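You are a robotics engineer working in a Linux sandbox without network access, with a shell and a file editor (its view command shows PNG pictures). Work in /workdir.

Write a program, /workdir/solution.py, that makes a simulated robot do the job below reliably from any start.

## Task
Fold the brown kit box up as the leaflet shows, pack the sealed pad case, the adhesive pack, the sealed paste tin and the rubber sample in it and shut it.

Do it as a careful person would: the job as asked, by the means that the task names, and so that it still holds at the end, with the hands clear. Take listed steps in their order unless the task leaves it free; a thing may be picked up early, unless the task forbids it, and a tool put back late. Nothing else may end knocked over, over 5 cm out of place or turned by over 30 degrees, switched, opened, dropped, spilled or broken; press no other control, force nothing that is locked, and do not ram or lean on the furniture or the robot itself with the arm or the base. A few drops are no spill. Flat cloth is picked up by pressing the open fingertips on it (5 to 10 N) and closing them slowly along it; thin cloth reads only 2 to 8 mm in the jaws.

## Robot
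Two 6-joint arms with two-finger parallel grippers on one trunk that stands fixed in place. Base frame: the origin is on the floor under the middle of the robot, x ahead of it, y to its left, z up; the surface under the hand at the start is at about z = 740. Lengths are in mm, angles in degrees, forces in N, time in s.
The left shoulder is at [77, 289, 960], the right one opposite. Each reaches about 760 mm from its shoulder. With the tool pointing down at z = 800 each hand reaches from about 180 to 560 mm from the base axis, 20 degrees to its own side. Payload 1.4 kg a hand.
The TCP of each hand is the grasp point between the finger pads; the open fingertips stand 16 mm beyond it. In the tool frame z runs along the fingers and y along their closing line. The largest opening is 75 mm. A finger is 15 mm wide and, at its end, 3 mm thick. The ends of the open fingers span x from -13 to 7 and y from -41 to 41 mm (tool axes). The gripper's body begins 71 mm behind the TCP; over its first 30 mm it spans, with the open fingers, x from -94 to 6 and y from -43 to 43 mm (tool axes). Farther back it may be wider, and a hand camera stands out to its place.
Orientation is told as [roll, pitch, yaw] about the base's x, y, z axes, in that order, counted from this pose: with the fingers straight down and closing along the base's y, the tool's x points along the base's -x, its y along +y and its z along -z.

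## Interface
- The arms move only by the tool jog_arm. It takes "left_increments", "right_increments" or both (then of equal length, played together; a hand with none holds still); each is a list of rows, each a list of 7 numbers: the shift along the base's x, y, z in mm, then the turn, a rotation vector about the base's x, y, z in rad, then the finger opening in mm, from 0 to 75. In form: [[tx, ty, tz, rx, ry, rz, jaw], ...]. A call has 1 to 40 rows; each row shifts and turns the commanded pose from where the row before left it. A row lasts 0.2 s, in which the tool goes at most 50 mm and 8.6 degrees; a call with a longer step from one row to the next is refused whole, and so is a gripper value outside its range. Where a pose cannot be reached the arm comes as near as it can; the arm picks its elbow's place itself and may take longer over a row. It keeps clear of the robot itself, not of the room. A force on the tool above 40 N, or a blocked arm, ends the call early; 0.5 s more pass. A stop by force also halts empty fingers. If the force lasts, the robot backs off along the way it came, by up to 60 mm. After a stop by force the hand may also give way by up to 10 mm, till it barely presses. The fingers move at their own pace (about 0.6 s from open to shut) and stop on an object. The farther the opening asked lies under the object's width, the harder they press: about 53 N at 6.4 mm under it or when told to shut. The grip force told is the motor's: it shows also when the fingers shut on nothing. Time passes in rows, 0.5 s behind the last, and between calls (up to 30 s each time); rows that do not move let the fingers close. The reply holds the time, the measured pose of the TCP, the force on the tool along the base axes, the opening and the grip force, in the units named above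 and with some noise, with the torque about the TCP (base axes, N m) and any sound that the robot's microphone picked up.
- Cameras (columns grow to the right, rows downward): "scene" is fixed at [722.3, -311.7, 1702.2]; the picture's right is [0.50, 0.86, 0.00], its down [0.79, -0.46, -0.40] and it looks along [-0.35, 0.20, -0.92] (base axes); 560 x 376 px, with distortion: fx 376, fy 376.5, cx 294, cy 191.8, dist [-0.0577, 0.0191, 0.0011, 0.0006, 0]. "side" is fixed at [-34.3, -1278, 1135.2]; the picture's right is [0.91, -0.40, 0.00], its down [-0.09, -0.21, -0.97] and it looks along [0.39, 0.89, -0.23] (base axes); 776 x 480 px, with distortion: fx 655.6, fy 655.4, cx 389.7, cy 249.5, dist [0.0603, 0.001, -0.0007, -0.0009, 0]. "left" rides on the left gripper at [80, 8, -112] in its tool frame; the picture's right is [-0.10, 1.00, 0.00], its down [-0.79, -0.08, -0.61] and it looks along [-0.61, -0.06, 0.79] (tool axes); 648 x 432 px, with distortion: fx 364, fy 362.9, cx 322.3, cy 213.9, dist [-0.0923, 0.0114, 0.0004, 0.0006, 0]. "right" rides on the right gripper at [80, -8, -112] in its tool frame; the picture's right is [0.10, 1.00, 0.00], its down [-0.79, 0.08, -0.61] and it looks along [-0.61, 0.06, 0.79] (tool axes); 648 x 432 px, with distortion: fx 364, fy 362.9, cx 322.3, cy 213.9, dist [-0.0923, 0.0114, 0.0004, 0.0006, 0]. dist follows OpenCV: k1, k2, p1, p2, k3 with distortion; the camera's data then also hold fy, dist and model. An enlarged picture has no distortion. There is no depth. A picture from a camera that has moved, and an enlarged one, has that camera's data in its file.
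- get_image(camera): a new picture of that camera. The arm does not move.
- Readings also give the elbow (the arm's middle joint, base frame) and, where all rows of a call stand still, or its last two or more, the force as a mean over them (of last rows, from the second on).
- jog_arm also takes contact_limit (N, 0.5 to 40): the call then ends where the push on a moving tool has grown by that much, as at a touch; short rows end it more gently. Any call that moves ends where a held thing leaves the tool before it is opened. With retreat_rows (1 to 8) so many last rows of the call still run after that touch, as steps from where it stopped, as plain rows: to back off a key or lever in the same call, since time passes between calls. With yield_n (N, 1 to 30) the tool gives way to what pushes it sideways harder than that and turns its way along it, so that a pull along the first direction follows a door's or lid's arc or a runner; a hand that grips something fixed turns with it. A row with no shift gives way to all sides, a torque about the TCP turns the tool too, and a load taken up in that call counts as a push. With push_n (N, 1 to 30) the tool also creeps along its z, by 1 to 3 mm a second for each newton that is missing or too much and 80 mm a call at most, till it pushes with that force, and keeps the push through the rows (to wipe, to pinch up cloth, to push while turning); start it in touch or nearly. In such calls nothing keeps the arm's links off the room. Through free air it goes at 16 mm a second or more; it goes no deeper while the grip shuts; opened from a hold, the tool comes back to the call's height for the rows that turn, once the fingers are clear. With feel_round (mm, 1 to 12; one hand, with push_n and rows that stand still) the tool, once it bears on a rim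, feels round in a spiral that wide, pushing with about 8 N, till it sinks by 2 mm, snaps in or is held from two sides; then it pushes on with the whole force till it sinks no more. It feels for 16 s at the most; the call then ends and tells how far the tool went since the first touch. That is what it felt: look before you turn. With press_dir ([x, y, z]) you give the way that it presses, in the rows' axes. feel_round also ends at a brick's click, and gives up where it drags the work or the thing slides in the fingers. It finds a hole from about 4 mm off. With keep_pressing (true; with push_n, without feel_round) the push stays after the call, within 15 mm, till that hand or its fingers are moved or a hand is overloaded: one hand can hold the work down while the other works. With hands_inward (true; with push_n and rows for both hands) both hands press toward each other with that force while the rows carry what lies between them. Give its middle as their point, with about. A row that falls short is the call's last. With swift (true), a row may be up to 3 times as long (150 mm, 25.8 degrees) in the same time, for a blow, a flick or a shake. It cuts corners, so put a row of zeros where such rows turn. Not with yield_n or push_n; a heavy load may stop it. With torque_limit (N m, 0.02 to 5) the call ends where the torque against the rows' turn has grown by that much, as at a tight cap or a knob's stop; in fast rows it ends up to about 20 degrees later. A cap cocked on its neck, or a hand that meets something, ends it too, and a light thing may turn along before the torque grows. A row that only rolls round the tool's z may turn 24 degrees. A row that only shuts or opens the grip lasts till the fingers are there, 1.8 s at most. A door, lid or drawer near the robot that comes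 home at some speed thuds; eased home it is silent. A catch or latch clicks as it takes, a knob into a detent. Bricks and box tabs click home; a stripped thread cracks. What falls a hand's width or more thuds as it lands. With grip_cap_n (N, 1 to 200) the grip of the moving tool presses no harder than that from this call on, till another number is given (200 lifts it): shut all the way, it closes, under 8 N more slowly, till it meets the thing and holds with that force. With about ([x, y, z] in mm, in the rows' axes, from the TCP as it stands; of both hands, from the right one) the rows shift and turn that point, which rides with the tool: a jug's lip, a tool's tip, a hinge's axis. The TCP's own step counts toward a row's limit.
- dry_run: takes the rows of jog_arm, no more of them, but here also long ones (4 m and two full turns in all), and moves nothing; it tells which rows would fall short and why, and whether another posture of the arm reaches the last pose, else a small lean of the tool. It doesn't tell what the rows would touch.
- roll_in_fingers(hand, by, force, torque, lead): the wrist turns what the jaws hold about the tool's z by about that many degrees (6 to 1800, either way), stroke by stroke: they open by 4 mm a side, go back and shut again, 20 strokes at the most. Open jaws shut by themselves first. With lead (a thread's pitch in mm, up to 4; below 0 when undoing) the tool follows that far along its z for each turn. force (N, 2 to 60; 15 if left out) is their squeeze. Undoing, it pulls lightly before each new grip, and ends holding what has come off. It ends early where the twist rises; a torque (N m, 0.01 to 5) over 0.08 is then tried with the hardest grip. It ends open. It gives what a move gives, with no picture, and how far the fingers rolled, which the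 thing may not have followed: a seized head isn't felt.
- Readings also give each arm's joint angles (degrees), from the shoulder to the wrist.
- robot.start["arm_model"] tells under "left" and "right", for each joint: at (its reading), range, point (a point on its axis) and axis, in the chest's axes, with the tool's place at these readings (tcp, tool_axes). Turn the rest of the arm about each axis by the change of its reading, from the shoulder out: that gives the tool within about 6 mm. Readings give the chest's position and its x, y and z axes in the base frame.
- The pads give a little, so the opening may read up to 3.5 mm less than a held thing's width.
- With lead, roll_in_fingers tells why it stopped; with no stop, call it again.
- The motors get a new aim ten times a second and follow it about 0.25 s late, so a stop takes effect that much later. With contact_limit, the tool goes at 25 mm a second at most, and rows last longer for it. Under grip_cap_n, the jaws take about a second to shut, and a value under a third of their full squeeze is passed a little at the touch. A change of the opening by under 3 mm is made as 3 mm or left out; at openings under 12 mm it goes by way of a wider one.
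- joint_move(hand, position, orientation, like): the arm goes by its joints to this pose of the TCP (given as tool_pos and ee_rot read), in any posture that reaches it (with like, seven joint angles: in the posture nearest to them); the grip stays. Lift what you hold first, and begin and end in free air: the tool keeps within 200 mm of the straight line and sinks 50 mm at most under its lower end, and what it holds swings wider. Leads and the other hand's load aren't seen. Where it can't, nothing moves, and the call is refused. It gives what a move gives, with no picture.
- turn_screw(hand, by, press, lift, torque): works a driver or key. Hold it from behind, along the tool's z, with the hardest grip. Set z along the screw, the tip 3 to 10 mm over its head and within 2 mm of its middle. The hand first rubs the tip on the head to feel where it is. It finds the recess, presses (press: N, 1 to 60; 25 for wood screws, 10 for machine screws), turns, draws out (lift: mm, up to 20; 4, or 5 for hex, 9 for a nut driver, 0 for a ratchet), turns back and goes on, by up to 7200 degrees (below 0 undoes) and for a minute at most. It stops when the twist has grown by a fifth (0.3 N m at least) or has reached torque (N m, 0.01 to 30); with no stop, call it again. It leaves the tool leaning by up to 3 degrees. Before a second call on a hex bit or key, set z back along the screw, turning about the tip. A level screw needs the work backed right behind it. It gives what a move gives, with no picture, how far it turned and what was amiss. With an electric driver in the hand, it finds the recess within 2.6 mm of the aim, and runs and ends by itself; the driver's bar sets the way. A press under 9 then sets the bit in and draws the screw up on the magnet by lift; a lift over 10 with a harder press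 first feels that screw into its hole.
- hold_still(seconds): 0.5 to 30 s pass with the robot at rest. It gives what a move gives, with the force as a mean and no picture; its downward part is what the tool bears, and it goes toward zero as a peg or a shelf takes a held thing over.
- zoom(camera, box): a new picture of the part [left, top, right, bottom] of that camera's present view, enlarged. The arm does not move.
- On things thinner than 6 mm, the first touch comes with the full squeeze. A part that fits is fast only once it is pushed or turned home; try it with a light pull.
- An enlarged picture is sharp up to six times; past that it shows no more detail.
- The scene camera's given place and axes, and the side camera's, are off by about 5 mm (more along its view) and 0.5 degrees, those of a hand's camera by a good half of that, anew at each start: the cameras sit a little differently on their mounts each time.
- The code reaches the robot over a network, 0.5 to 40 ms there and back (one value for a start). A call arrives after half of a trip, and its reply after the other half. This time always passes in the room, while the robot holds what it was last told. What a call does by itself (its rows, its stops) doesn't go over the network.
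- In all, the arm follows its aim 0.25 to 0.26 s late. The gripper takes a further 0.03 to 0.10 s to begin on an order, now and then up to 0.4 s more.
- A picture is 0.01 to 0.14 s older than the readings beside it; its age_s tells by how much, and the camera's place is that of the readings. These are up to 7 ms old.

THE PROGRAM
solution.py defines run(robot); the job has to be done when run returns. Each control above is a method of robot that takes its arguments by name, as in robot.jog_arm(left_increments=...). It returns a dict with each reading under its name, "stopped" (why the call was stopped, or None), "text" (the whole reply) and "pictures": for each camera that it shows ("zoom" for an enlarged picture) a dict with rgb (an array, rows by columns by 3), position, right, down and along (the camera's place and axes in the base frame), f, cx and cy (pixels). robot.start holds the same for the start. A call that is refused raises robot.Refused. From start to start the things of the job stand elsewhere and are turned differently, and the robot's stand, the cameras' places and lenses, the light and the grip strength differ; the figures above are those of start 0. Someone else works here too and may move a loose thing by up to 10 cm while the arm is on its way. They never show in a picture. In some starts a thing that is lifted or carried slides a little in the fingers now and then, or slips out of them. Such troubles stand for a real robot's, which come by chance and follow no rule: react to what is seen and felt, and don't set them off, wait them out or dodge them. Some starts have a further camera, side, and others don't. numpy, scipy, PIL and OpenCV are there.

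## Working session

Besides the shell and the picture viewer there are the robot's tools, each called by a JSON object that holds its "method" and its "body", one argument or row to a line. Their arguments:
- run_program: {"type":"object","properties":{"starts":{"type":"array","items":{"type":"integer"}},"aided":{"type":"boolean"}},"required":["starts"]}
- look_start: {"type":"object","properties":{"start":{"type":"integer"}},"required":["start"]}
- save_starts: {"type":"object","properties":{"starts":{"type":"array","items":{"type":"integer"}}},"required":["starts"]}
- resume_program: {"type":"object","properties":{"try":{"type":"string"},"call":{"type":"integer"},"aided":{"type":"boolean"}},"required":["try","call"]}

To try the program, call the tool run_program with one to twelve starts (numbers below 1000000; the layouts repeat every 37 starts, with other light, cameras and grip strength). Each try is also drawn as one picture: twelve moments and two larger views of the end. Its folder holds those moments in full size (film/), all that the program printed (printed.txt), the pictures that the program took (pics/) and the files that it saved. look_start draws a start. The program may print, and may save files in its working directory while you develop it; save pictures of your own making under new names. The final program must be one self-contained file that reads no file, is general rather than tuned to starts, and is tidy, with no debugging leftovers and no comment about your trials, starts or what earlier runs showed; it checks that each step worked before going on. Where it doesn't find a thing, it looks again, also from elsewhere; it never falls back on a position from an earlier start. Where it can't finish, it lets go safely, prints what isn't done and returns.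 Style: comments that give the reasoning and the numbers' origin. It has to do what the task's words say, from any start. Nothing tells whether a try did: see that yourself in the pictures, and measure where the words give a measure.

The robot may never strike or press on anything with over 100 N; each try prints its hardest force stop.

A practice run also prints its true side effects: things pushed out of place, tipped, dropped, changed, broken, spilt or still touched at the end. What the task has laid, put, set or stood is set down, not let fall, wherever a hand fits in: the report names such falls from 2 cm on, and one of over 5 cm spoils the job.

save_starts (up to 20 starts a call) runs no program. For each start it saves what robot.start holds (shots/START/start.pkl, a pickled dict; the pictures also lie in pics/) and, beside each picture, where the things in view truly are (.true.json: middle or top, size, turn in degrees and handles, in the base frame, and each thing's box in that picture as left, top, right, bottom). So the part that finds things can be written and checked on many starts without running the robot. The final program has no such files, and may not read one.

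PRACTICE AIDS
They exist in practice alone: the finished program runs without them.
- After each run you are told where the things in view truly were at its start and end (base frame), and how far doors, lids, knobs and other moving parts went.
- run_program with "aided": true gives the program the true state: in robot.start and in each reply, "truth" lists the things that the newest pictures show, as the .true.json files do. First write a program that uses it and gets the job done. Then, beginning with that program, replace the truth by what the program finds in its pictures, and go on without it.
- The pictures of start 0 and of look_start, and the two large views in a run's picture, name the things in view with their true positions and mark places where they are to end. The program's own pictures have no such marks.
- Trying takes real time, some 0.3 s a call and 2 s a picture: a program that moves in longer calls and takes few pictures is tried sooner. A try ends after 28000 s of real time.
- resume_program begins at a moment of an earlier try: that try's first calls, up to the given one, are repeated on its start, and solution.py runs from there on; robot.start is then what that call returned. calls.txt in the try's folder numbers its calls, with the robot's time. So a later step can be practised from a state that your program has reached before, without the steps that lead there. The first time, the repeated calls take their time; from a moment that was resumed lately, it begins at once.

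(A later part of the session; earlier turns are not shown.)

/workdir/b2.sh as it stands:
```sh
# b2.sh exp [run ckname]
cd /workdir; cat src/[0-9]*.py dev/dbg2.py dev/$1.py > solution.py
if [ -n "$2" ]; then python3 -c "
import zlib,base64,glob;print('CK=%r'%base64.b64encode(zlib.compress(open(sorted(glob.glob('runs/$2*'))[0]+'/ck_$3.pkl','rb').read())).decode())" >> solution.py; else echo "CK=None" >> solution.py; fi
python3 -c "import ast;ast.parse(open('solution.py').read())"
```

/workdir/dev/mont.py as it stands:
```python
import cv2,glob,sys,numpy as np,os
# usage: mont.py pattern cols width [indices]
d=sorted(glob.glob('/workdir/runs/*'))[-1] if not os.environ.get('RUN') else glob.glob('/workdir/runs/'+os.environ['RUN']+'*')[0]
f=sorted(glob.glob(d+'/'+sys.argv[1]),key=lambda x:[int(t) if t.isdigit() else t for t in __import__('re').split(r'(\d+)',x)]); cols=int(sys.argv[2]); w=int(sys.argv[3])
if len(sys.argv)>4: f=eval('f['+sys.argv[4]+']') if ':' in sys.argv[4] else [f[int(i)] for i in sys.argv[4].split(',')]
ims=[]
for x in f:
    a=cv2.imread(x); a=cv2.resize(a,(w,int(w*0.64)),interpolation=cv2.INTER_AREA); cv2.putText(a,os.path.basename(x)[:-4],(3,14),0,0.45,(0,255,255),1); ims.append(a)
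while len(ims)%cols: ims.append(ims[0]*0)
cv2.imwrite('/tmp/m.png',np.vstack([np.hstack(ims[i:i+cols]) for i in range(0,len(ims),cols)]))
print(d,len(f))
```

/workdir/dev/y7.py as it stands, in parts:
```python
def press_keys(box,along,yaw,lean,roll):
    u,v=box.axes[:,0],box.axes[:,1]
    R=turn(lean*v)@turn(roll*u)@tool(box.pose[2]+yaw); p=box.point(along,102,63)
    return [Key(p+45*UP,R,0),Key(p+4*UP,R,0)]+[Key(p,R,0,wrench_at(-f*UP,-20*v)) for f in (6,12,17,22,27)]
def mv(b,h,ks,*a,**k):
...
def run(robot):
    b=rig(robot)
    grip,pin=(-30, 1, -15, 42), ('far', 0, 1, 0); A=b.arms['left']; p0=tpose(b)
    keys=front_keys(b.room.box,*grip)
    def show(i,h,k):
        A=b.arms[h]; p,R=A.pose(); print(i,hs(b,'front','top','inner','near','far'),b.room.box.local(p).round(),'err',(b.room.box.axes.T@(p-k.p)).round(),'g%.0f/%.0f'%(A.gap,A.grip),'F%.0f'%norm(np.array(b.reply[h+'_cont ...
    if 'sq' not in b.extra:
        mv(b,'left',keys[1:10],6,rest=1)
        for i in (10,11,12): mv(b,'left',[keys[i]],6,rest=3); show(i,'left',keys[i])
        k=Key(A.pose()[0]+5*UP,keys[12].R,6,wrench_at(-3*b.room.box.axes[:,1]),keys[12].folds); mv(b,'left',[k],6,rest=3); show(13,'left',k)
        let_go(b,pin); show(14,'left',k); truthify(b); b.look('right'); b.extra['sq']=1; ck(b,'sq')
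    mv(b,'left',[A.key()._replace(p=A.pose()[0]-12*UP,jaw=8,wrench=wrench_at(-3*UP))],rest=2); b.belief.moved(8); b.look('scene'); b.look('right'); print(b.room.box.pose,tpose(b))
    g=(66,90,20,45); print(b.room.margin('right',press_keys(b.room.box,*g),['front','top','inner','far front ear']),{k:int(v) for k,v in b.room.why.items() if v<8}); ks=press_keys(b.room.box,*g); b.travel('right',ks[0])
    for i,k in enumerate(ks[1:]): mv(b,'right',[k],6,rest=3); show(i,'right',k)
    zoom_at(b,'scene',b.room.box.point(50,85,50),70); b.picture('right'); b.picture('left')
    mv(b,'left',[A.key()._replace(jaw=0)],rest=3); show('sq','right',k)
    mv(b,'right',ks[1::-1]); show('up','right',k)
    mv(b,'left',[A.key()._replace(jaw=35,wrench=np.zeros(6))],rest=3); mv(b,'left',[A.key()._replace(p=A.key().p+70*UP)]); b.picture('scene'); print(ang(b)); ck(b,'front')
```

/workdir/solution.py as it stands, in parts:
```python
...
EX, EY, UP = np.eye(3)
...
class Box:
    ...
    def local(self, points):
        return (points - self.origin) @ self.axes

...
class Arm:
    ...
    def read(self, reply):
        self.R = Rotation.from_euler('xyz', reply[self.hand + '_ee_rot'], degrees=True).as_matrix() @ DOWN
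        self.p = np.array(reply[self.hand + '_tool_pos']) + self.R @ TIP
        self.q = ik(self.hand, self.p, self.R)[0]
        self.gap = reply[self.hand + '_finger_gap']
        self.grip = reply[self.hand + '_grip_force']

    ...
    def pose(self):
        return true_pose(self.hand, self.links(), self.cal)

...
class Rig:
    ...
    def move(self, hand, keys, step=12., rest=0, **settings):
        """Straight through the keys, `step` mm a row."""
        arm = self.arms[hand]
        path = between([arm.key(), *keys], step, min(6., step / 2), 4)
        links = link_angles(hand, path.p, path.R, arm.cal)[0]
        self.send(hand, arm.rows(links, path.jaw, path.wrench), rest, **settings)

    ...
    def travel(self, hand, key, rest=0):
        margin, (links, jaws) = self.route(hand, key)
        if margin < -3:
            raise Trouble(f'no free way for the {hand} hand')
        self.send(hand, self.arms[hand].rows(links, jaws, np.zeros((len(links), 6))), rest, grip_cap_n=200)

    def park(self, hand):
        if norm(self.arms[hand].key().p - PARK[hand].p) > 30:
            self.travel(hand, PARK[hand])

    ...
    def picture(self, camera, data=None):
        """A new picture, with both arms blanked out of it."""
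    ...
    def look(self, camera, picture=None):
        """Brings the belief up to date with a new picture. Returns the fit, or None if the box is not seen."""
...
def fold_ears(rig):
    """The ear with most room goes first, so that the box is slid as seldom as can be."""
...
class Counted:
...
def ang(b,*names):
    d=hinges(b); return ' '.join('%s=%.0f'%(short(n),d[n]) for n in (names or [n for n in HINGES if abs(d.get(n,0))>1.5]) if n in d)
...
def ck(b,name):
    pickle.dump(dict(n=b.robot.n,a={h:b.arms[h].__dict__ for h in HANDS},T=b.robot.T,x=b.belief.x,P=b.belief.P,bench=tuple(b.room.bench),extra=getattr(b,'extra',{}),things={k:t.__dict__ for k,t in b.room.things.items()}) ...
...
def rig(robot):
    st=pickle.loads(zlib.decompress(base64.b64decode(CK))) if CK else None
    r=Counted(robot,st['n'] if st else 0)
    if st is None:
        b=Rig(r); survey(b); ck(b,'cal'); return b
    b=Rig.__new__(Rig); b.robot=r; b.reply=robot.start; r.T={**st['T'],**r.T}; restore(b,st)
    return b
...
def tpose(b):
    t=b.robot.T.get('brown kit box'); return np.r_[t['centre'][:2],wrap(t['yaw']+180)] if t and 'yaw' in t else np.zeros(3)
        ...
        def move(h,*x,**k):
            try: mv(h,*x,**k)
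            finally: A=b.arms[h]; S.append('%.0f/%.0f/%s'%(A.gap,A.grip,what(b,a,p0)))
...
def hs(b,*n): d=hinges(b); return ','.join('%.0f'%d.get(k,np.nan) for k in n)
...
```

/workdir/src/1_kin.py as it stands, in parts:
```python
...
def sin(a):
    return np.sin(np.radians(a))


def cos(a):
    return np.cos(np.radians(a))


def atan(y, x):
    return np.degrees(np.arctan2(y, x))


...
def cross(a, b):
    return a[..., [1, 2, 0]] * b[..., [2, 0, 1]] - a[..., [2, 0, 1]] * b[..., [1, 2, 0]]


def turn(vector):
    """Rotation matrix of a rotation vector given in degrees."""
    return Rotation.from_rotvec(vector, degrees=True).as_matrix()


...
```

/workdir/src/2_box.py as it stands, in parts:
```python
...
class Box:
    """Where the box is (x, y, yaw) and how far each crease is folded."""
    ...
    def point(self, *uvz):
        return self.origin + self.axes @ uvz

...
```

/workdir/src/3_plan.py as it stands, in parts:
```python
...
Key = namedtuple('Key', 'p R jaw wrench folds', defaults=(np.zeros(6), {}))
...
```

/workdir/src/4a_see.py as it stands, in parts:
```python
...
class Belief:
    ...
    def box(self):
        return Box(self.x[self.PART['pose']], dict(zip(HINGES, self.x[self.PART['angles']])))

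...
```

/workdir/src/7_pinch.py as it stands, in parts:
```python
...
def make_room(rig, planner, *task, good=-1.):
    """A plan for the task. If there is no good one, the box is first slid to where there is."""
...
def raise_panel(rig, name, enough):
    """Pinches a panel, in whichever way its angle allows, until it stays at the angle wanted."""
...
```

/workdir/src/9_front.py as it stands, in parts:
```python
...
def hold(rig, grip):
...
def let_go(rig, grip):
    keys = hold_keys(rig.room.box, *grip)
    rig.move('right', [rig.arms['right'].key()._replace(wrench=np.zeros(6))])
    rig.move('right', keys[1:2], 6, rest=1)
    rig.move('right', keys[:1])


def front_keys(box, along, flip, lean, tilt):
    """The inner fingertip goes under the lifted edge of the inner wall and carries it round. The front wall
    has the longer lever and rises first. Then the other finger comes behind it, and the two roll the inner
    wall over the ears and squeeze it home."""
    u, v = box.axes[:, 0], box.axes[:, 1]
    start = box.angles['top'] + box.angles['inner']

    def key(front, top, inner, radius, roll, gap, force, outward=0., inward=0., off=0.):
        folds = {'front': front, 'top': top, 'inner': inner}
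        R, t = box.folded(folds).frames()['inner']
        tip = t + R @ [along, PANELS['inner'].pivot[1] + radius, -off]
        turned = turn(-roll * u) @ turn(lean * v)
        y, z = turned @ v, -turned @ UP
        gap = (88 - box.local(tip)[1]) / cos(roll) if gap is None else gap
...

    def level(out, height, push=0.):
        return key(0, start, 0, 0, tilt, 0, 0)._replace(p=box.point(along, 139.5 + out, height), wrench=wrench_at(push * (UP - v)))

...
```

```bash
cd /workdir; ls runs/071_start33/pics | grep png; RUN=071 python3 dev/mont.py 'pics/24[4-7]*.png' 2 640
```

```text
280_right.png
282_scene.png
283_right.png
293_scene.png
294_zoom.png
295_right.png
296_left.png
301_scene.pngTraceback (most recent call last):
  File "/workdir/dev/mont.py", line 10, in <module>
    cv2.imwrite('/tmp/m.png',np.vstack([np.hstack(ims[i:i+cols]) for i in range(0,len(ims),cols)]))
                             ~~~~~~~~~^^^^^^^^^^^^^^^^^^^^^^^^^^^^^^^^^^^^^^^^^^^^^^^^^^^^^^^^^^^^
    return _nx.concatenate(arrs, 0, dtype=dtype, casting=casting)
           ~~~~~~~~~~~~~~~^^^^^^^^^^^^^^^^^^^^^^^^^^^^^^^^^^^^^^^
ValueError: need at least one array to concatenate
```

View /tmp/m.png

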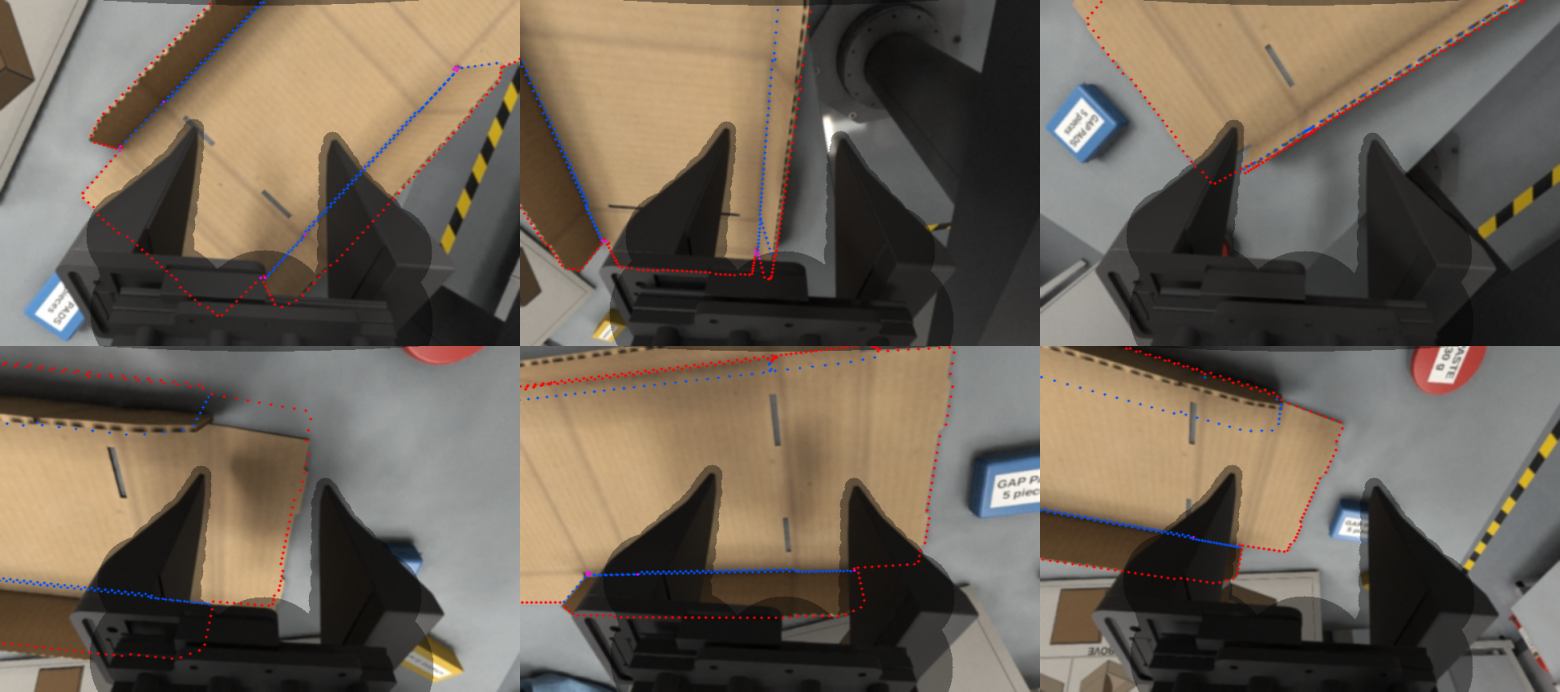

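```bash
cd /workdir; RUN=071 python3 dev/mont.py 'pics/29[4-6]*.png' 3 520
```

```text
/workdir/runs/071_start33 3
```

View /tmp/m.png

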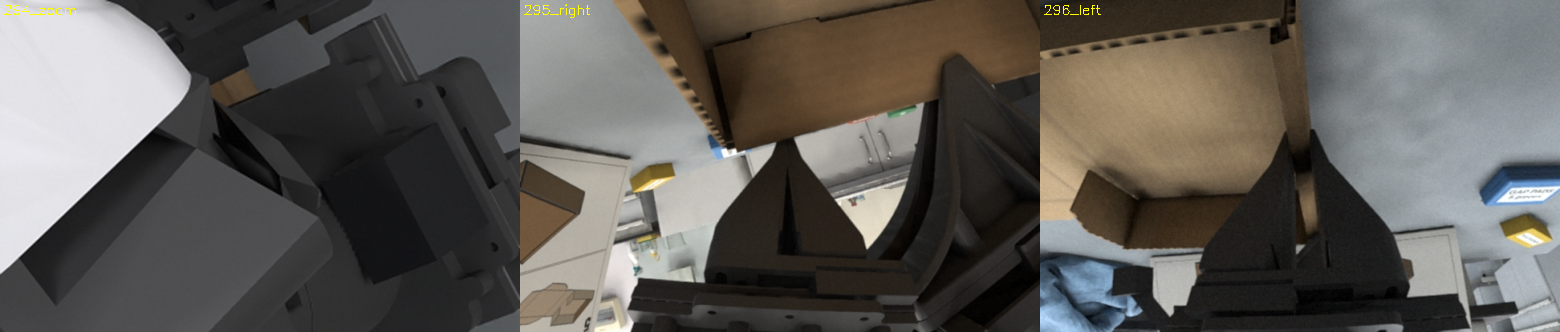

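```bash
cd /workdir; cat src/7_pinch.py src/6_job.py
```

```text
# ---------------------------------------------------------------- folding with one hand
# A crease keeps about 0.56 of what it was bent beyond 11 degrees, and a few degrees more if it is held
# there. So each panel is lifted a little, then stood up, and then bent far past the upright.

DEPTH = {'near': 52.8, 'far': 52.8, 'near wing': 44.8, 'far wing': 44.8, 'flap': 45., 'top': 60.}
SPAN = {'near': (0, -60, 60), 'far': (0, -60, 60), 'flap': (0, -55, 55), 'near wing': (0, -30, 30), 'far wing': (0, -30, 30),
        'top': (-50, 50)}    # the inner wall is taken by a tab
GOAL = {'near': 140, 'far': 140, 'near wing': 170, 'far wing': 170, 'flap': 178}
PRESS = 19.    # as much as the arm gives at full stretch without counting as blocked
LIFTED = 12.5    # from this angle on an edge stands high enough for a fingertip to get a hold
LEVEL = -3.    # this roll puts the outer fingertip on the bench while the inner one is on the card


def spring_back(angle):
    return .56 * max(angle - 11, 0)


def crease_moment(angle):
    """What a crease as long as a side wall's asks for: 3 N mm for each degree that it would spring back."""
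    return 3 * (angle - spring_back(angle))


class Pinch:
    """A hand astride a crease. Places are (outward, up) from the crease. The inner fingertip,
    the anchor, pins the card; a roll of the hand lifts the outer one."""

    inset, press, clearance = 7., PRESS, 11.
    rolls = 40, 34, 28, 22

    def __init__(self, box, name, hand, along, flip, roll):
        origin, self.axis = box.crease(name)
        self.origin = (origin + along * self.axis) * [1, 1, 0] + (TABLE + CARD / 2) * UP
        self.out = cross(UP, self.axis)
        self.name, self.hand, self.flip, self.roll = name, hand, flip, roll
        self.depth, self.start = DEPTH[name], max(box.angles[name], 0)
        self.touch = name, PANELS[name].parent, 'floor', 'inner', name + ' front ear', name + ' back ear'

    def span(self, roll, inset, angle):
        """The opening at which the outer finger just touches the panel."""
        if angle - roll <= 90:
            return inset * cos(roll) + self.depth * cos(angle - roll) + CARD / 2 * (sin(angle - roll) - sin(roll))
        return (inset * sin(angle) + CARD / 2 * (1 - cos(angle))) / sin(angle - roll)

    def key(self, roll, anchor, gap, angle, press=0., moment=0., jaw=None):
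        """`press` bears on the anchor, and `moment` turns about it as the fold does."""
        closing = cos(roll) * self.out + sin(roll) * UP
        y, z = self.flip * closing, sin(roll) * self.out - cos(roll) * UP
        p = self.origin + anchor[0] * self.out + anchor[1] * UP + gap / 2 * closing
        wrench = wrench_at(-press * UP, -gap / 2 * closing) + np.r_[0, 0, 0, moment * self.axis]
        return Key(p, np.stack([cross(y, z), y, z], 1), gap if jaw is None else jaw, wrench, {self.name: angle})

    def landing(self):
        """Hover, come close, touch and press. On a flat panel the outer fingertip takes a share of the
        push at first, so that it is sure to reach the bench."""
        wide = min(75, self.span(LEVEL, self.inset, self.start) + self.clearance)
        stages = ((25 + self.depth * sin(self.start), 0, 0), (4, 0, 0), (-2, 1, .5), (0, .6 * self.press, .3), (0, self.press, .12))
        return [self.key(LEVEL, (-self.inset, CARD / 2 + height), wide, self.start, press, -share * press * wide * (self.start < 20))
                for height, press, share in stages]

    def leaving(self, roll, inset, angle):
        return [self.key(turned, (-inset, CARD / 2 + height), 75, angle, press)
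                for turned, height, press in ((roll, 0, 3), (roll / 2, 8, 0), (0, 22 + self.depth * sin(angle), 0))]

    def keys(self):
        return self.landing() + self.folding()


class Lift(Pinch):
    """The pad catches a flat panel's cut edge by only a millimetre, and creeps off it within seconds.
    With the anchor right on the crease the opening stays the same, so the roll can be quick."""

    inset, squeeze = 3., 13

    def folding(self):
        gap = self.span(LEVEL, 0, self.start)
        return [self.key(roll, (0, CARD / 2), gap, self.start + roll - LEVEL, self.press - max(roll, 0) / 7,
                         2 * (roll - LEVEL) if roll > LEVEL else -.12 * self.press * gap, gap - 1.4)
                for roll in np.linspace(LEVEL, self.roll, 5)]

    def work(self, rig):
        arm, keys = rig.arms[self.hand], self.folding()
        arm.jaw = 0
        rig.move(self.hand, [keys[0]._replace(jaw=0)], 3, rest=5, grip_cap_n=self.squeeze)
        arm.jaw = arm.gap - .8
        keys = [key._replace(jaw=arm.jaw) for key in keys]
        rig.belief.folded(self.name, max(self.start, 10), 7)
        rig.move(self.hand, keys[1:], 14, rest=2, grip_cap_n=200)
        rig.move(self.hand, keys[2:3], 10)
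        rig.move(self.hand, self.leaving(self.roll / 2, 3, 18))


class Climb(Pinch):
    """Once the edge stands 10 mm high, it sticks on the outer pad as the fingers shut, and the inner
    fingertip slides up the panel's face: the panel ends upright between the pads. Rolled further, it
    bends with the bench holding the rest of the blank down. From there on the outer fingertip alone
    presses it down, as it no longer slips on that slope."""

    press = 10.
    rolls = 55, 50, 45, 40, 34

    def __init__(self, box, name, hand, along, flip, roll):
        super().__init__(box, name, hand, along, flip, min(roll, GOAL[name] - 90))
        self.goal = GOAL[name] if roll >= 40 and PANELS[name].parent == 'lid' else 90 + self.roll

    def landing(self):
        height = self.depth * sin(self.start) - 15
        if height < 5:
            return super().landing()
        return [self.key(0, (self.depth * cos(self.start) / 2 - 30, height + above), 60, self.start) for above in (40, 0, 0)]

    def on_face(self, angle, radius, side):
        return np.array([cos(angle), sin(angle)]) * radius + side * CARD / 2 * np.array([sin(angle), -cos(angle)])

    def clamped(self, roll, radius, press):
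        angle = 90 + roll
        return self.key(roll, self.on_face(angle, radius, -1), CARD, angle, press,
                        crease_moment(angle) * (press > 0) - press * radius * sin(roll), 0)

    def pressing(self, angle, radius, gap, share=1.):
        """The push slants inward as far as the bench's friction (0.3) allows."""
        tip = self.on_face(angle, radius, 1)
        roll = np.interp(angle, [90 + self.roll, 175], [self.roll, -4])
        down = share * crease_moment(angle) / (.3 * tip[1] - tip[0])
        key = self.key(roll, tip - gap * np.array([cos(roll), sin(roll)]), gap, angle, jaw=gap * (gap > CARD))
        return key._replace(wrench=wrench_at(-down * (UP + .3 * sin(angle) * self.out), self.flip * gap / 2 * key.R[:, 1]))

    def folding(self, radius=32.):
        keys = [self.clamped(roll, radius, 3) for roll in np.linspace(0, self.roll, 4)]
        if self.goal > 90 + self.roll:
            angles = np.linspace(90 + self.roll, self.goal, 6)
            keys += [self.pressing(angle, radius, gap) for angle, gap in zip(angles, (CARD, 8, 13, 17, 21, 21))]
            keys.append(self.pressing(self.goal, radius, keys[-1].jaw, 1.5))
        return keys

    def work(self, rig):
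        arm = rig.arms[self.hand]
        rig.belief.folded(self.name, (self.start + 45) / 2, 20)
        arm.jaw = 0
        if arm.wrench.any():
            rig.move(self.hand, [self.key(-2, (-1, CARD / 2), 24, self.start, self.press, jaw=0)], rest=2)
        else:
            rig.move(self.hand, [self.clamped(0, self.depth - 15, 0)], 4, rest=3)
        for _ in range(2):    # the edge has carried the hand up, and does so further as the push eases
            radius = (arm.pose()[0] - self.origin) @ UP
            rig.move(self.hand, [self.clamped(-2, radius, 3)], 8)
        if not 1 < arm.gap < 4:
            raise Stopped(f'the {self.name} panel was not caught')
        radius = (arm.pose()[0] - self.origin) @ UP
        keys, hoped = self.folding(radius), spring_back(self.goal) + 9
        rig.belief.folded(self.name, hoped - 20, 20)
        rig.move(self.hand, keys[:4], 8)
        if keys[4:]:
            rig.move(self.hand, keys[4:], 14)
        rig.wait(6)
        rig.belief.folded(self.name, hoped, 7)
        upright = self.clamped(0, radius, 0)
        if keys[4:]:
            back = [self.pressing(angle, radius, keys[-1].jaw, share) for angle, share in ((self.goal, .8), (90 + self.roll, .4))]
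            rig.move(self.hand, back + [self.key(0, (-20, radius), 36, hoped)], 8)
        else:
            rig.move(self.hand, [upright], 10)
        rig.move(self.hand, [Key(upright.p + 8 * self.out, upright.R, 60)], 6, rest=1)
        rig.move(self.hand, [Key(upright.p + 8 * self.out + (75 - radius) * UP, upright.R, 60)])


def plan_pinch(room, box, floor, kind, name):
    def margin_of(grip, need):
        pinch = kind(box, name, *grip)
        return min(pinch.origin[0] - room.bench.edge - 6,
                   room.margin(pinch.hand, pinch.keys(), pinch.touch, need, box=box, other=room.parked(OTHER[pinch.hand])))

    grips = product(HANDS if name == 'top' else ['right'], SPAN[name], (1, -1), kind.rolls)
    return best([((kind.rolls[0] - grip[3]) / 3 + abs(grip[1]) / 50, grip) for grip in grips], margin_of, floor)


def arrive(rig, hand, key):
    """Goes to a pose over the work and looks from there, which takes out what is left of the arm's
    error. False if the box no longer lies where the move was planned for."""
    planned = rig.room.box
    rig.park(OTHER[hand])
    rig.travel(hand, key, 1)
    return rig.look(hand) is not None and norm(rig.room.box.local(key.p) - planned.local(key.p)) < 15


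def pinch(rig, kind, name, grip):
    hand = grip[0]
    if arrive(rig, hand, kind(rig.room.box, name, *grip).landing()[0]):
        action = kind(rig.room.box, name, *grip)
        try:
            rig.move(hand, action.landing()[1:2], rest=1)
            rig.settle(hand)
            rig.move(hand, action.landing()[2:], 4)
            action.work(rig)
        except Stopped as stop:
            print(stop)
            rig.escape(hand)
            rig.belief.moved(8)
        rig.belief.moved(9)
    inspect(rig, hand, name)


def wall_keys(box, name, along, flip, lean):
    """Over a standing wall, astride it, and shut on it. A wall that leans out is pulled upright."""
    origin, axis = box.crease(name)
    out = cross(UP, axis)
    R = turn(lean * out) @ np.stack([-flip * axis, flip * out, -UP], 1)
    p = origin + along * axis + 32 * UP
    return [Key(p + 12 * out + 45 * UP, R, 75), Key(p + 12 * out, R, 75), Key(p + 4 * out, R, 30), Key(p, R, 0)]


def plan_shift(room, goal):
    def margin_of(grip, need):
        touch = grip[0], grip[0] + ' front ear', grip[0] + ' back ear', 'top', 'inner'
        return min(room.margin('right', wall_keys(box, *grip), touch, need, box=box, other=room.parked('left'))
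                   for box in (room.box, Box(goal, room.box.angles)))

    walls = [name for name in ('near', 'far') if room.box.angles[name] > 50]
    return best([(abs(grip[1]) / 50 + abs(grip[3]) / 5, grip)
                 for grip in product(walls, (0, -50, 50), (1, -1), (0, 20, -20))], margin_of)[0]


def shift(rig, goal, grip):
    """Takes the box by a standing wall and slides it."""
    room, arm, planned = rig.room, rig.arms['right'], rig.room.box
    if arrive(rig, 'right', wall_keys(planned, *grip)[0]):
        keys = wall_keys(room.box, *grip)
        try:
            rig.move('right', keys[1:2])
            rig.move('right', keys[2:], 4, rest=3)
            if 1 < arm.gap < 5:
                keys = wall_keys(Box(goal, room.box.angles), *grip)
                rig.belief.moved(0, (goal + planned.pose) / 2)
                rig.move('right', keys[3:], 6, rest=1)
                rig.belief.moved(0, goal)
            rig.move('right', keys[1:2], 6, rest=1, grip_cap_n=200)
            rig.move('right', keys[:1])
        except Stopped as stop:
            print(stop)
            rig.escape('right')
            rig.belief.moved(25)
        rig.belief.moved(8)
        rig.belief.folded(grip[0], planned.angles[grip[0]], 3)
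    inspect(rig, 'right')


def make_room(rig, planner, *task, good=-1.):
    """A plan for the task. If there is no good one, the box is first slid to where there is."""
    room = rig.room
    for _ in range(3):
        plan, score = planner(room, room.box, -np.inf, *task)
        move, score = None, score + 3
        if plan is not None and score - 3 > good:
            break
        costs = [(norm((pose - room.box.pose) * [1, 1, 2]) / 50 + abs(pose[2]) / 6, pose) for pose in room.places()]
        for cost, pose in sorted(costs, key=lambda place: place[0]):
            there, gain = planner(room, Box(pose, room.box.angles), score + cost, *task)
            grip = there and plan_shift(room, pose)
            if grip:
                move, score = (pose, grip), gain - cost
        if move is None:
            break
        shift(rig, *move)
        good = -12
    else:
        plan = planner(room, room.box, -np.inf, *task)[0]
    if plan is None:
        raise Trouble(f'no room for the hands ({task[-1]})')
    return plan


def raise_panel(rig, name, enough):
    """Pinches a panel, in whichever way its angle allows, until it stays at the angle wanted."""
    for _ in range(14):
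        angle = rig.room.box.angles[name]
        if angle >= enough:
            return
        kind = Lift if angle < LIFTED else Climb
        pinch(rig, kind, name, make_room(rig, plan_pinch, kind, name))
    raise Trouble(f'the {name} panel does not stay up')


def raise_sides(rig):
    """The wall with more room comes first; the box can then be slid by it to make room for the other."""
    room = rig.room
    for name in sorted(('far', 'near'), key=lambda name: -min(plan_pinch(room, room.box, -99, kind, name)[1] for kind in (Lift, Climb))
                       - 4 * (name == 'far')):
        raise_panel(rig, name, 56)


# ---------------------------------------------------------------- finding the blank

def view_key(room, hand, point, spin=0, tilt=0, side=0):
    """A pose over `point`, turned against the arm's plane as asked. If there is no room for that, the
    hand comes toward its shoulder and looks out from there."""
    toward = (shoulder(hand) - point) * [1, 1, 0]
    azimuth = atan(-toward[1], -toward[0])
    for share in np.arange(0, 1, .05):
        key = Key(point + toward * share / 2, tool(0, 40 * share, azimuth) @ DOWN @ tool(azimuth + spin, tilt, azimuth + side), 75)
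        if room.margin(hand, [key]) > 10:
            return key
    return None


def inspect(rig, hand, *names, sure=2.):
    """Looks from where most is learnt, until these creases are known to `sure` degrees."""
    room, belief, arm = rig.room, rig.belief, rig.arms[hand]
    rig.believe()
    for _ in range(4):
        middle = np.mean([room.box.crease(name)[0] for name in names] or [room.box.origin], 0) * [1, 1, 0] + TABLE * UP
        views = []
        for dx, dy, z, spin, tilt, side in belief.random.uniform([-120, -120, 75, -100, 0, 0], [80, 120, 190, 100, 40, 360], (90, 6)):
            p = middle + [dx, dy, z]
            key = Key(p, tool(atan(*(p - shoulder(hand))[1::-1]) + spin, tilt, side), 75)
            q, slack = link_angles(hand, key.p, key.R, arm.cal)
            if slack > 15 and (q > Q_LOW + 8).all() and (q < Q_HIGH - 8).all():
                views.append((belief.doubt_after(hand, key) + np.abs(q - arm.goal).max() / 120, key))
        for _, key in sorted(views, key=lambda view: view[0]):
            if room.margin(hand, [key], need=15) > 15 and rig.route(hand, key)[0] > 0:
                rig.travel(hand, key, 1)
                if rig.look(hand) and all(rig.belief.doubt(name) < sure for name in names):
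                    return
                break
        belief = rig.belief
    raise Trouble(f'cannot make out the box ({", ".join(names)})')


def spot(rig, picture, names=KINDS):
    """Notes where the things in this picture lie, and returns their names."""
    found = {name: find_thing(picture, *rig.belief.camera(picture), name) for name in names}
    found = {name: thing for name, thing in found.items() if thing is not None}
    rig.room.things.update(found)
    return set(found)


def survey(rig):
    """Finds the blank, and calibrates each arm on it: six views that turn every wrist joint both ways."""
    room, belief = rig.room, rig.belief
    pictures = [rig.picture(camera, rig.robot.start['pictures'][camera]) for camera in ('scene', 'right')]
    belief.search(pictures, 230, 56)
    for picture in pictures:
        belief.update(picture)
    rig.believe()
    room.bench = find_bench([(picture, *belief.camera(picture)) for picture in pictures], room.box)
    for hand in ('right', 'left'):
        rig.park(OTHER[hand])
        seen = 0
        for spin, tilt, side, v, z in ((0, 0, 0, 0, 150), (70, 20, 60, 20, 130), (30, 30, 0, -20, 120),
                                       (-30, 25, -70, 0, 130), (-75, 15, -40, 20, 110), (0, 20, 80, 30, 100)):
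            key = view_key(room, hand, room.box.point(-50, v + 20 * SIDE[hand], z), spin, tilt, side)
            if key is not None:
                rig.travel(hand, key, 2)
                pictures.append(rig.picture(hand))
                seen += rig.look(hand, pictures[-1]) is not None
        if seen < 4:
            raise Trouble(f'the {hand} camera did not find the blank')
    rig.travel('left', view_key(room, 'left', room.box.origin + [-60, 270, 200]), 1)
    close = spot(rig, rig.picture('left'))
    rig.park('left')
    pictures.append(rig.picture('scene'))
    rig.look('scene', pictures[-1])
    spot(rig, pictures[-1], set(KINDS) - close)
    room.bench = room.bench._replace(**dict(zip(('edge', 'back'), find_bench(
        [(picture, *rig.belief.camera(picture)) for picture in pictures], room.box))))
```

```bash
cd /workdir; python3 - <<'E'
from dev.ed import *
sub('dev/y7.py',"p=box.point(along,102,63)","p=box.point(along,104,63)")
sub('dev/y7.py',"g=(66,90,20,45)","g=(62,-90,25,46)")
sub('dev/y7.py',"(6,12,17,22,27)","(6,12,17,21,25)")
E
sh b2.sh y7 069 sq
```

```text
(no output)
```

{"method": "resume_program", "body": {
  "try": "069_start33",
  "call": 232,
  "aided": true
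}}

```text
start 33: the program crashed; ended at 419 s after 4 calls; force stops 0; side effects: kit box front is still touched; kit box inner is still touched; picture: runs/072_start33/film.png
truly, at the start (base frame, mm): brown kit box middle [395.0, -208.0, 741.0], turned 160.0 degrees; sealed pad case middle [507.0, 35.0, 749.0], turned 76.0 degrees; brown kit box inside top [395.0, -210.0, 743.0], turned 160.0 degrees; adhesive pack middle [636.0, 83.0, 750.0], turned -141.0 degrees; sealed paste tin middle [348.0, 70.0, 749.0], turned -6.0 degrees; rubber sample middle [280.0, 130.0, 749.0], turned 110.0 degrees; brown kit box right side middle [284.0, -168.0, 741.0], turned to -0.0 degrees (shut 90.0, open 0.0); brown kit box front wall middle [434.0, -102.0, 741.0], turned to -0.0 degrees (shut 90.0, open 0.0); brown kit box right front ear middle [323.0, -62.0, 741.0], turned to -0.0 degrees (shut 90.0, open 0.0); brown kit box wall top middle [445.0, -74.0, 741.0], turned to -0.0 degrees (shut 90.0, open 0.0); brown kit box back wall middle [357.0, -315.0, 741.0], turned to -0.0 degrees (shut 90.0, open 0.0); brown kit box inner wall middle [455.0, -46.0, 741.0], turned to -0.0 degrees (shut 90.0, open 0.0); brown kit box right back ear middle [246.0, -273.0, 741.0], turned to 0.0 degrees (shut 90.0, open 0.0); brown kit box left side middle [506.0, -249.0, 741.0], turned to 0.0 degrees (shut 90.0, open 0.0); brown kit box left front ear middle [545.0, -143.0, 741.0], turned to -0.0 degrees (shut 90.0, open 0.0); brown kit box left back ear middle [468.0, -354.0, 741.0], turned to 0.0 degrees (shut 90.0, open 0.0)
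truly, at the end (base frame, mm): brown kit box middle [364.0, -220.0, 742.0], turned 171.0 degrees; sealed pad case middle [507.0, 35.0, 749.0], turned 76.0 degrees; brown kit box inside top [364.0, -222.0, 743.0], turned 171.0 degrees; adhesive pack middle [636.0, 83.0, 750.0], turned -141.0 degrees; sealed paste tin middle [348.0, 70.0, 749.0], turned -6.0 degrees; rubber sample middle [280.0, 130.0, 749.0], turned 110.0 degrees; brown kit box wall top middle [378.0, -138.0, 796.0], turned to 57.6 degrees (shut 90.0, open 0.0); brown kit box inner wall middle [377.0, -142.0, 772.0], turned to 119.4 degrees (shut 90.0, open 0.0); brown kit box front wall middle [378.0, -135.0, 768.0], turned to 90.4 degrees (shut 90.0, open 0.0); brown kit box right front ear middle [316.0, -128.0, 769.0], turned to 89.9 degrees (shut 90.0, open 0.0); brown kit box left front ear middle [440.0, -149.0, 769.0], turned to 89.9 degrees (shut 90.0, open 0.0); brown kit box right side middle [273.0, -205.0, 768.0], turned to 87.9 degrees (shut 90.0, open 0.0); brown kit box left side middle [456.0, -235.0, 768.0], turned to 87.9 degrees (shut 90.0, open 0.0); brown kit box left back ear middle [413.0, -318.0, 769.0], turned to 79.8 degrees (shut 90.0, open 0.0); brown kit box right back ear middle [286.0, -301.0, 769.0], turned to 72.9 degrees (shut 90.0, open 0.0); brown kit box back wall middle [346.0, -332.0, 742.0], turned to -0.0 degrees (shut 90.0, open 0.0)
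truly, parts that move: brown kit box right side turns from 90 (shut) to 0 (open) degrees: -0 at the start, -0 to 88 on the way, 87.9 at the end; brown kit box front wall turns from 90 (shut) to 0 (open) degrees: -0 at the start, -0 to 90.4 on the way, 90.4 at the end; brown kit box right front ear turns from 90 (shut) to 0 (open) degrees: -0 at the start, -0 to 89.9 on the way, 89.9 at the end; brown kit box wall top turns from 90 (shut) to 0 (open) degrees: -0 at the start, -0 to 59.8 on the way, 57.6 at the end; brown kit box back wall turns from 90 (shut) to 0 (open) degrees: -0 at the start, -1.6 to -0 on the way, -0 at the end; brown kit box inner wall turns from 90 (shut) to 0 (open) degrees: -0 at the start, -0 to 119.4 on the way, 119.4 at the end; brown kit box right back ear turns from 90 (shut) to 0 (open) degrees: 0 at the start, 0 to 72.9 on the way, 72.9 at the end; brown kit box left side turns from 90 (shut) to 0 (open) degrees: 0 at the start, 0 to 87.9 on the way, 87.9 at the end
[ 365.4 -220.5   -9.4] [ 364. -220.   -9.]
-31.85641745704868 {'strain': -1, 'arm': -2, 'far': -31}
Traceback (most recent call last):
  File "solution.py", line 1658, in run
    g=(62,-90,25,46); print(b.room.margin('right',press_keys(b.room.box,*g),['front','top','inner','far front ear']),{k:int(v) for k,v in b.room.why.items() if v<8}); ks=press_keys(b.room.box,*g); b.travel('right',ks[0])
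                                                                                                                                                                                                     ~~~~~~~~^^^^^^^^^^^^^^^
  File "solution.py", line 966, in travel
    self.send(hand, self.arms[hand].rows(links, jaws, np.zeros((len(links), 6))), rest, grip_cap_n=200)
    ~~~~~~~~~^^^^^^^^^^^^^^^^^^^^^^^^^^^^^^^^^^^^^^^^^^^^^^^^^^^^^^^^^^^^^^^^^^^^^^^^^^^^^^^^^^^^^^^^^^
  File "solution.py", line 1586, in _s
    try: _send(b,h,*a,**k)
         ~~~~~^^^^^^^^^^^^
  File "solution.py", line 903, in send
    raise Stopped(f"{hand} hand: {self.reply['stopped'] or short[0]}")
<run_path>.Stopped: right hand: right hand out of reach, approached as far as the arm can: row 3 (row 3: the arm would meet the other arm; short by 9.0 mm and 2.0 degrees)
```

```bash
cd /workdir; cp src/9_front.py dev/front_wedge.py; python3 - <<'E'
from dev.ed import *
sub('src/7_pinch.py',"'flap': 178}","'flap': 178, 'top': 102}")
cut('src/9_front.py',"    def level(","    shut =","""    first = key(0, start, 0, 8, tilt, 0, 0, off=6)
    keys = [first._replace(p=first.p + 50 * UP + 45 * v), first._replace(p=first.p + 10 * v), first]
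    #                               front top inner radius roll gap force outward inward off
    keys += [key(*row) for row in ((3, start + 12, 2, 8, tilt, 0, 5, 1.5, 0, 2), (15, start + 17, 3, 11, tilt, 0, 7, 2.1, 0, 2),
                                   (35, start + 20, 4, 14, tilt, 0, 7, 2, 0, 2), (60, start + 22, 5, 18, tilt, 15, 6, 1.3, 0, 2),
                                   (85, start + 25, 6, 22, 35, 40, 6, .5, 0, 1), (89, 88, 10, 24, 22, None, 9),
                                   (89, 90, 25, 25, 12, None, 11, 0, 3), (89, 90, 55, 25, 0, None, 11, 5, 12), (89, 88, 88, 25, 0, None, 10, 7, 13))]
""")
sub('src/9_front.py',"start = box.angles['top'] + box.angles['inner']","start = box.angles['top']")
E
cat > dev/y7.py <<'E'
def mv(b,h,ks,*a,**k):
    for _ in range(3):
        try: return b.move(h,ks,*a,**k)
        except Stopped as e:
            print(str(e)[:90])
            if 'held thing' not in str(e): return
def run(robot):
    b=rig(robot)
    if 'ears' not in b.extra:
        raise_panel(b,'top',45); ck(b,'walls'); fold_ears(b); print(ang(b)); b.extra['ears']=1; ck(b,'ears')
    if 'held' not in b.extra:
        grip,pin=b.extra['held']=make_room(b,plan_front,'front'); print(grip,pin)
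        print(hold(b,pin)); b.travel('left',front_keys(b.room.box,*grip)[0],1); b.look('left'); ck(b,'held')
    grip,pin=b.extra['held']; keys=front_keys(b.room.box,*grip); A=b.arms['left']; p0=tpose(b)
    for i,k in enumerate(keys[1:]):
        mv(b,'left',[k],6,rest=1 if i<8 else 3)
        p,R=A.pose(); i and print(i+1,hs(b,'front','top','inner','near','far','near front ear','far front ear'),'A',b.room.box.local(p-R[:,1]*grip[1]*A.gap/2).round(),'err',(b.room.box.axes.T@(p-k.p)).round(),'g%.0f/%.0f'%(A.gap,A.grip),(tpose(b)-p0),*[x for x in b.reply['text'].split('\n') if 'lick' in x or 'ound' in x])
    let_go(b,pin); b.park('left'); b.picture('scene'); print(ang(b)); ck(b,'front')
E
sh b2.sh y7 062 walls; python3 -c "import ast;ast.parse(open('solution.py').read())"
```

```text
(no output)
```

{"method": "resume_program", "body": {
  "try": "062_start33",
  "call": 171,
  "aided": true
}}

```text
start 33: the program ran to its end; ended at 472 s after 90 calls; force stops 0; side effects: none; picture: runs/073_start33/film.png
truly, at the start (base frame, mm): brown kit box middle [395.0, -208.0, 741.0], turned 160.0 degrees; sealed pad case middle [507.0, 35.0, 749.0], turned 76.0 degrees; brown kit box inside top [395.0, -210.0, 743.0], turned 160.0 degrees; adhesive pack middle [636.0, 83.0, 750.0], turned -141.0 degrees; sealed paste tin middle [348.0, 70.0, 749.0], turned -6.0 degrees; rubber sample middle [280.0, 130.0, 749.0], turned 110.0 degrees; brown kit box right side middle [284.0, -168.0, 741.0], turned to -0.0 degrees (shut 90.0, open 0.0); brown kit box front wall middle [434.0, -102.0, 741.0], turned to -0.0 degrees (shut 90.0, open 0.0); brown kit box right front ear middle [323.0, -62.0, 741.0], turned to -0.0 degrees (shut 90.0, open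 0.0); brown kit box wall top middle [445.0, -74.0, 741.0], turned to -0.0 degrees (shut 90.0, open 0.0); brown kit box back wall middle [357.0, -315.0, 741.0], turned to -0.0 degrees (shut 90.0, open 0.0); brown kit box inner wall middle [455.0, -46.0, 741.0], turned to -0.0 degrees (shut 90.0, open 0.0); brown kit box right back ear middle [246.0, -273.0, 741.0], turned to 0.0 degrees (shut 90.0, open 0.0); brown kit box left side middle [506.0, -249.0, 741.0], turned to 0.0 degrees (shut 90.0, open 0.0); brown kit box left front ear middle [545.0, -143.0, 741.0], turned to -0.0 degrees (shut 90.0, open 0.0); brown kit box left back ear middle [468.0, -354.0, 741.0], turned to 0.0 degrees (shut 90.0, open 0.0)
truly, at the end (base frame, mm): brown kit box middle [374.0, -220.0, 741.0], turned 168.0 degrees; sealed pad case middle [507.0, 35.0, 749.0], turned 76.0 degrees; brown kit box inside top [373.0, -222.0, 743.0], turned 168.0 degrees; adhesive pack middle [636.0, 83.0, 750.0], turned -141.0 degrees; sealed paste tin middle [348.0, 70.0, 749.0], turned -6.0 degrees; rubber sample middle [280.0, 130.0, 749.0], turned 110.0 degrees; brown kit box left side middle [467.0, -241.0, 768.0], turned to 82.2 degrees (shut 90.0, open 0.0); brown kit box left back ear middle [420.0, -321.0, 772.0], turned to 79.7 degrees (shut 90.0, open 0.0); brown kit box left front ear middle [459.0, -146.0, 772.0], turned to 74.5 degrees (shut 90.0, open 0.0); brown kit box front wall middle [398.0, -109.0, 743.0], turned to 3.1 degrees (shut 90.0, open 0.0); brown kit box back wall middle [349.0, -331.0, 742.0], turned to 0.0 degrees (shut 90.0, open 0.0); brown kit box wall top middle [405.0, -81.0, 746.0], turned to 17.2 degrees (shut 90.0, open 0.0); brown kit box right front ear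 middle [327.0, -121.0, 773.0], turned to 83.3 degrees (shut 90.0, open 0.0); brown kit box inner wall middle [408.0, -63.0, 768.0], turned to 34.5 degrees (shut 90.0, open 0.0); brown kit box right back ear middle [288.0, -294.0, 773.0], turned to 75.0 degrees (shut 90.0, open 0.0); brown kit box right side middle [280.0, -199.0, 768.0], turned to 80.0 degrees (shut 90.0, open 0.0)
truly, parts that move: brown kit box right side turns from 90 (shut) to 0 (open) degrees: -0 at the start, -0 to 90.9 on the way, 80 at the end; brown kit box front wall turns from 90 (shut) to 0 (open) degrees: -0 at the start, -0.2 to 17.4 on the way, 3.1 at the end; brown kit box right front ear turns from 90 (shut) to 0 (open) degrees: -0 at the start, -1.4 to 146.8 on the way, 83.3 at the end; brown kit box wall top turns from 90 (shut) to 0 (open) degrees: -0 at the start, -0 to 43.1 on the way, 17.2 at the end; brown kit box back wall turns from 90 (shut) to 0 (open) degrees: -0 at the start, -0.4 to 0.3 on the way, 0 at the end; brown kit box inner wall turns from 90 (shut) to 0 (open) degrees: -0 at the start, -0 to 63.3 on the way, 34.5 at the end; brown kit box right back ear turns from 90 (shut) to 0 (open) degrees: 0 at the start, -1.4 to 145.5 on the way, 75 at the end; brown kit box left side turns from 90 (shut) to 0 (open) degrees: 0 at the start, 0 to 89.5 on the way, 82.2 at the end
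53/0,36,55 2/53/-0,39,63 2/53/2,33,57 60/0/1,19,35 60/0/1,19,35 => 1,19,35 d -8 -17 1 t304
CK walls 188
   look 190 right 0.83 inner:0/35~0 top:69/19~2
   look 199 right 0.87 top:70/19~1 inner:0/35~0
   look 201 right 0.74 nfe:83/77~2 inner:0/35~0 top:70/19~1
ear nfe ('right', -1, 0) | 52/0/-1,80,y0 2/53/-1,88,y-1 2/54/146,88,y-3 2/53/78,89,y-4 40/0/77,80,y-4 40/0/77,80,y-4 => 77,80,y-4 d -5 5 -4 t333
   look 212 right 0.97 nfe:83/77~2
ear fbe ('right', 1, 0) | 52/0/-1,80,y0 2/54/1,88,y1 2/53/148,90,y1 2/53/81,89,y0 40/0/80,82,y0 40/0/80,82,y0 => 80,82,y0 d 1 -2 0 t364
   look 214 right 0.88 inner:0/35~0 top:56/19~2
   look 223 right 0.74 inner:0/35~0 nfe:83/77~2 top:61/19~2 ffe:79/74~2
ear ffe ('right', 1, 30) | 50/0/-1,82,y0 2/53/24,87,y5 2/52/141,88,y6 2/53/75,87,y6 40/0/74,82,y6 40/0/74,82,y6 => 74,82,y6 d 4 -8 6 t392
   look 225 right 0.96 nfe:82/77~2
   look 234 right 0.98 nfe:81/77~1
ear nbe ('right', -1, 15) | 50/0/-1,80,y0 2/53/10,90,y5 2/53/145,91,y5 2/53/76,89,y5 40/0/75,81,y5 40/0/75,81,y5 => 75,81,y5 d -5 9 5 t425
top=19 inner=35 near=81 nfe=77 nbe=75 far=82 ffe=74 fbe=80
CK ears 234
(0, 1, -30, 42) ('far', 0, 1, 0)
   look 236 right 0.83 top:51/19~2 nfe:81/77~1 inner:0/35~0
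True
   look 241 left 0.78 inner:0/35~0 top:51/19~1 nfe:81/77~1
CK held 241
2 0,20,38,80,87,77,74 A [  1. 155.   8.] err [ 1.  0. -0.] g0/41 [0. 0. 0.]
3 11,23,39,80,88,77,74 A [  3. 144.  22.] err [ 3. -4.  5.] g0/41 [ 0. -1.  0.]
4 17,35,55,80,87,77,74 A [  8. 127.  53.] err [  8. -16.  20.] g0/40 [-2. -5.  1.]
5 4,17,35,80,87,77,74 A [-9. 93. 69.] err [ -9. -34.  16.] g0/41 [-2. -5.  1.]
6 4,17,35,80,87,77,74 A [-17.  83.  66.] err [-17. -15.  -1.] g15/0 [-2. -5.  1.]
7 4,17,34,80,87,76,74 A [-25.  73.  29.] err [-26.  10. -34.] g40/0 [-2. -5.  1.]
8 -0,17,34,81,87,74,74 A [-26.  76.  14.] err [-26.  20. -38.] g33/0 [-2. -5.  1.]
9 -0,17,34,81,87,74,74 A [-27.  80.   7.] err [-27.  22. -37.] g30/0 [-2. -5.  1.]
10 2,17,34,81,87,74,74 A [-27.  74.   4.] err [-26.   8. -31.] g22/0 [-2. -5.  1.]
11 3,17,34,80,87,92,74 A [-27.  61.   5.] err [-26. -16. -26.] g11/0 [-2. -5.  1.]
12 3,17,34,80,87,94,74 A [-26.  67.   4.] err [-26. -15. -26.] g2/53 [-2. -5.  1.]
13 3,17,34,80,87,94,74 A [-24.  68.   5.] err [-24. -14. -25.] g2/53 [-2. -5.  1.]
14 3,17,34,80,87,83,74 A [-7. 59. 19.] err [ -6.  -4. -11.] g40/0 [-2. -5.  1.]
15 3,17,34,80,87,83,74 A [-5. 57. 84.] err [-4. -5. -6.] g40/0 [-2. -5.  1.]
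front=3 top=17 inner=34 near=80 nfe=83 nbe=75 far=82 ffe=74 fbe=80
CK front 261
```

```bash
cd /workdir; cp dev/front_wedge.py src/9_front.py; sed -i "s/'flap': 178, 'top': 102}/'flap': 178}/" src/7_pinch.py; cat > dev/y8.py <<'E'
def mv(b,h,ks,*a,**k):
    for _ in range(3):
        try: return b.move(h,ks,*a,**k)
        except Stopped as e:
            print(str(e)[:90])
            if 'held thing' not in str(e): return
def seat(box,along,flip,lean,roll,share,depth=15,jaw=0):
    u,v=box.axes[:,0],box.axes[:,1]; turned=turn(roll*u)@turn(lean*v); y,z=turned@v,-turned@UP
    h=(depth+9.8*sin(roll))/cos(roll); g=9.8*cos(roll)+h*sin(roll)
    p=box.point(along,88,54.5)-depth*turn(roll*u)@UP-g/2*y
    return Key(p,np.stack([flip*cross(y,z),flip*y,z],1),jaw,np.r_[-(3+7*share)*UP,share*1100*u])
def run(robot):
    b=rig(robot); A=b.arms['left']; p0=tpose(b); b.park('right')
    def show(i,k):
        p,R=A.pose(); y=b.room.box.axes.T@R[:,1]; print(i,hs(b,'front','top','inner','near','far'),b.room.box.local(p).round(),'err',(b.room.box.axes.T@(p-k.p)).round(),'roll %.0f'%atan(y[2],y[1]),'g%.1f/%.0f'%(A.gap,A.grip),(tpose(b)-p0),b.robot.T['brown kit box']['centre'][2],*[x for x in b.reply['text'].split('\n') if 'lick' in x or 'ound' in x])
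    box=Box(b.room.box.pose+[0,60,0]); g=(-30,1,-15)
    k=seat(b.room.box,*g,0,0); mv(b,'left',[k],6,rest=3); show('a',k); b.room.box=box
    k=seat(box,*g,0,0); mv(b,'left',[k],6,rest=3); show('b',k)
    for roll,share in ((3,.6),(7,.9),(12,1),(17,1),(22,1),(8,.8),(0,0)):
        k=seat(box,*g,roll,share); mv(b,'left',[k],6,rest=3); show(roll,k)
    k=k._replace(jaw=35,wrench=np.zeros(6)); mv(b,'left',[k],rest=3); show('open',k); mv(b,'left',[k._replace(p=k.p+60*UP)]); b.picture('scene'); print(ang(b)); ck(b,'front')
E
sh b2.sh y8 069 sq
```

```text
(no output)
```

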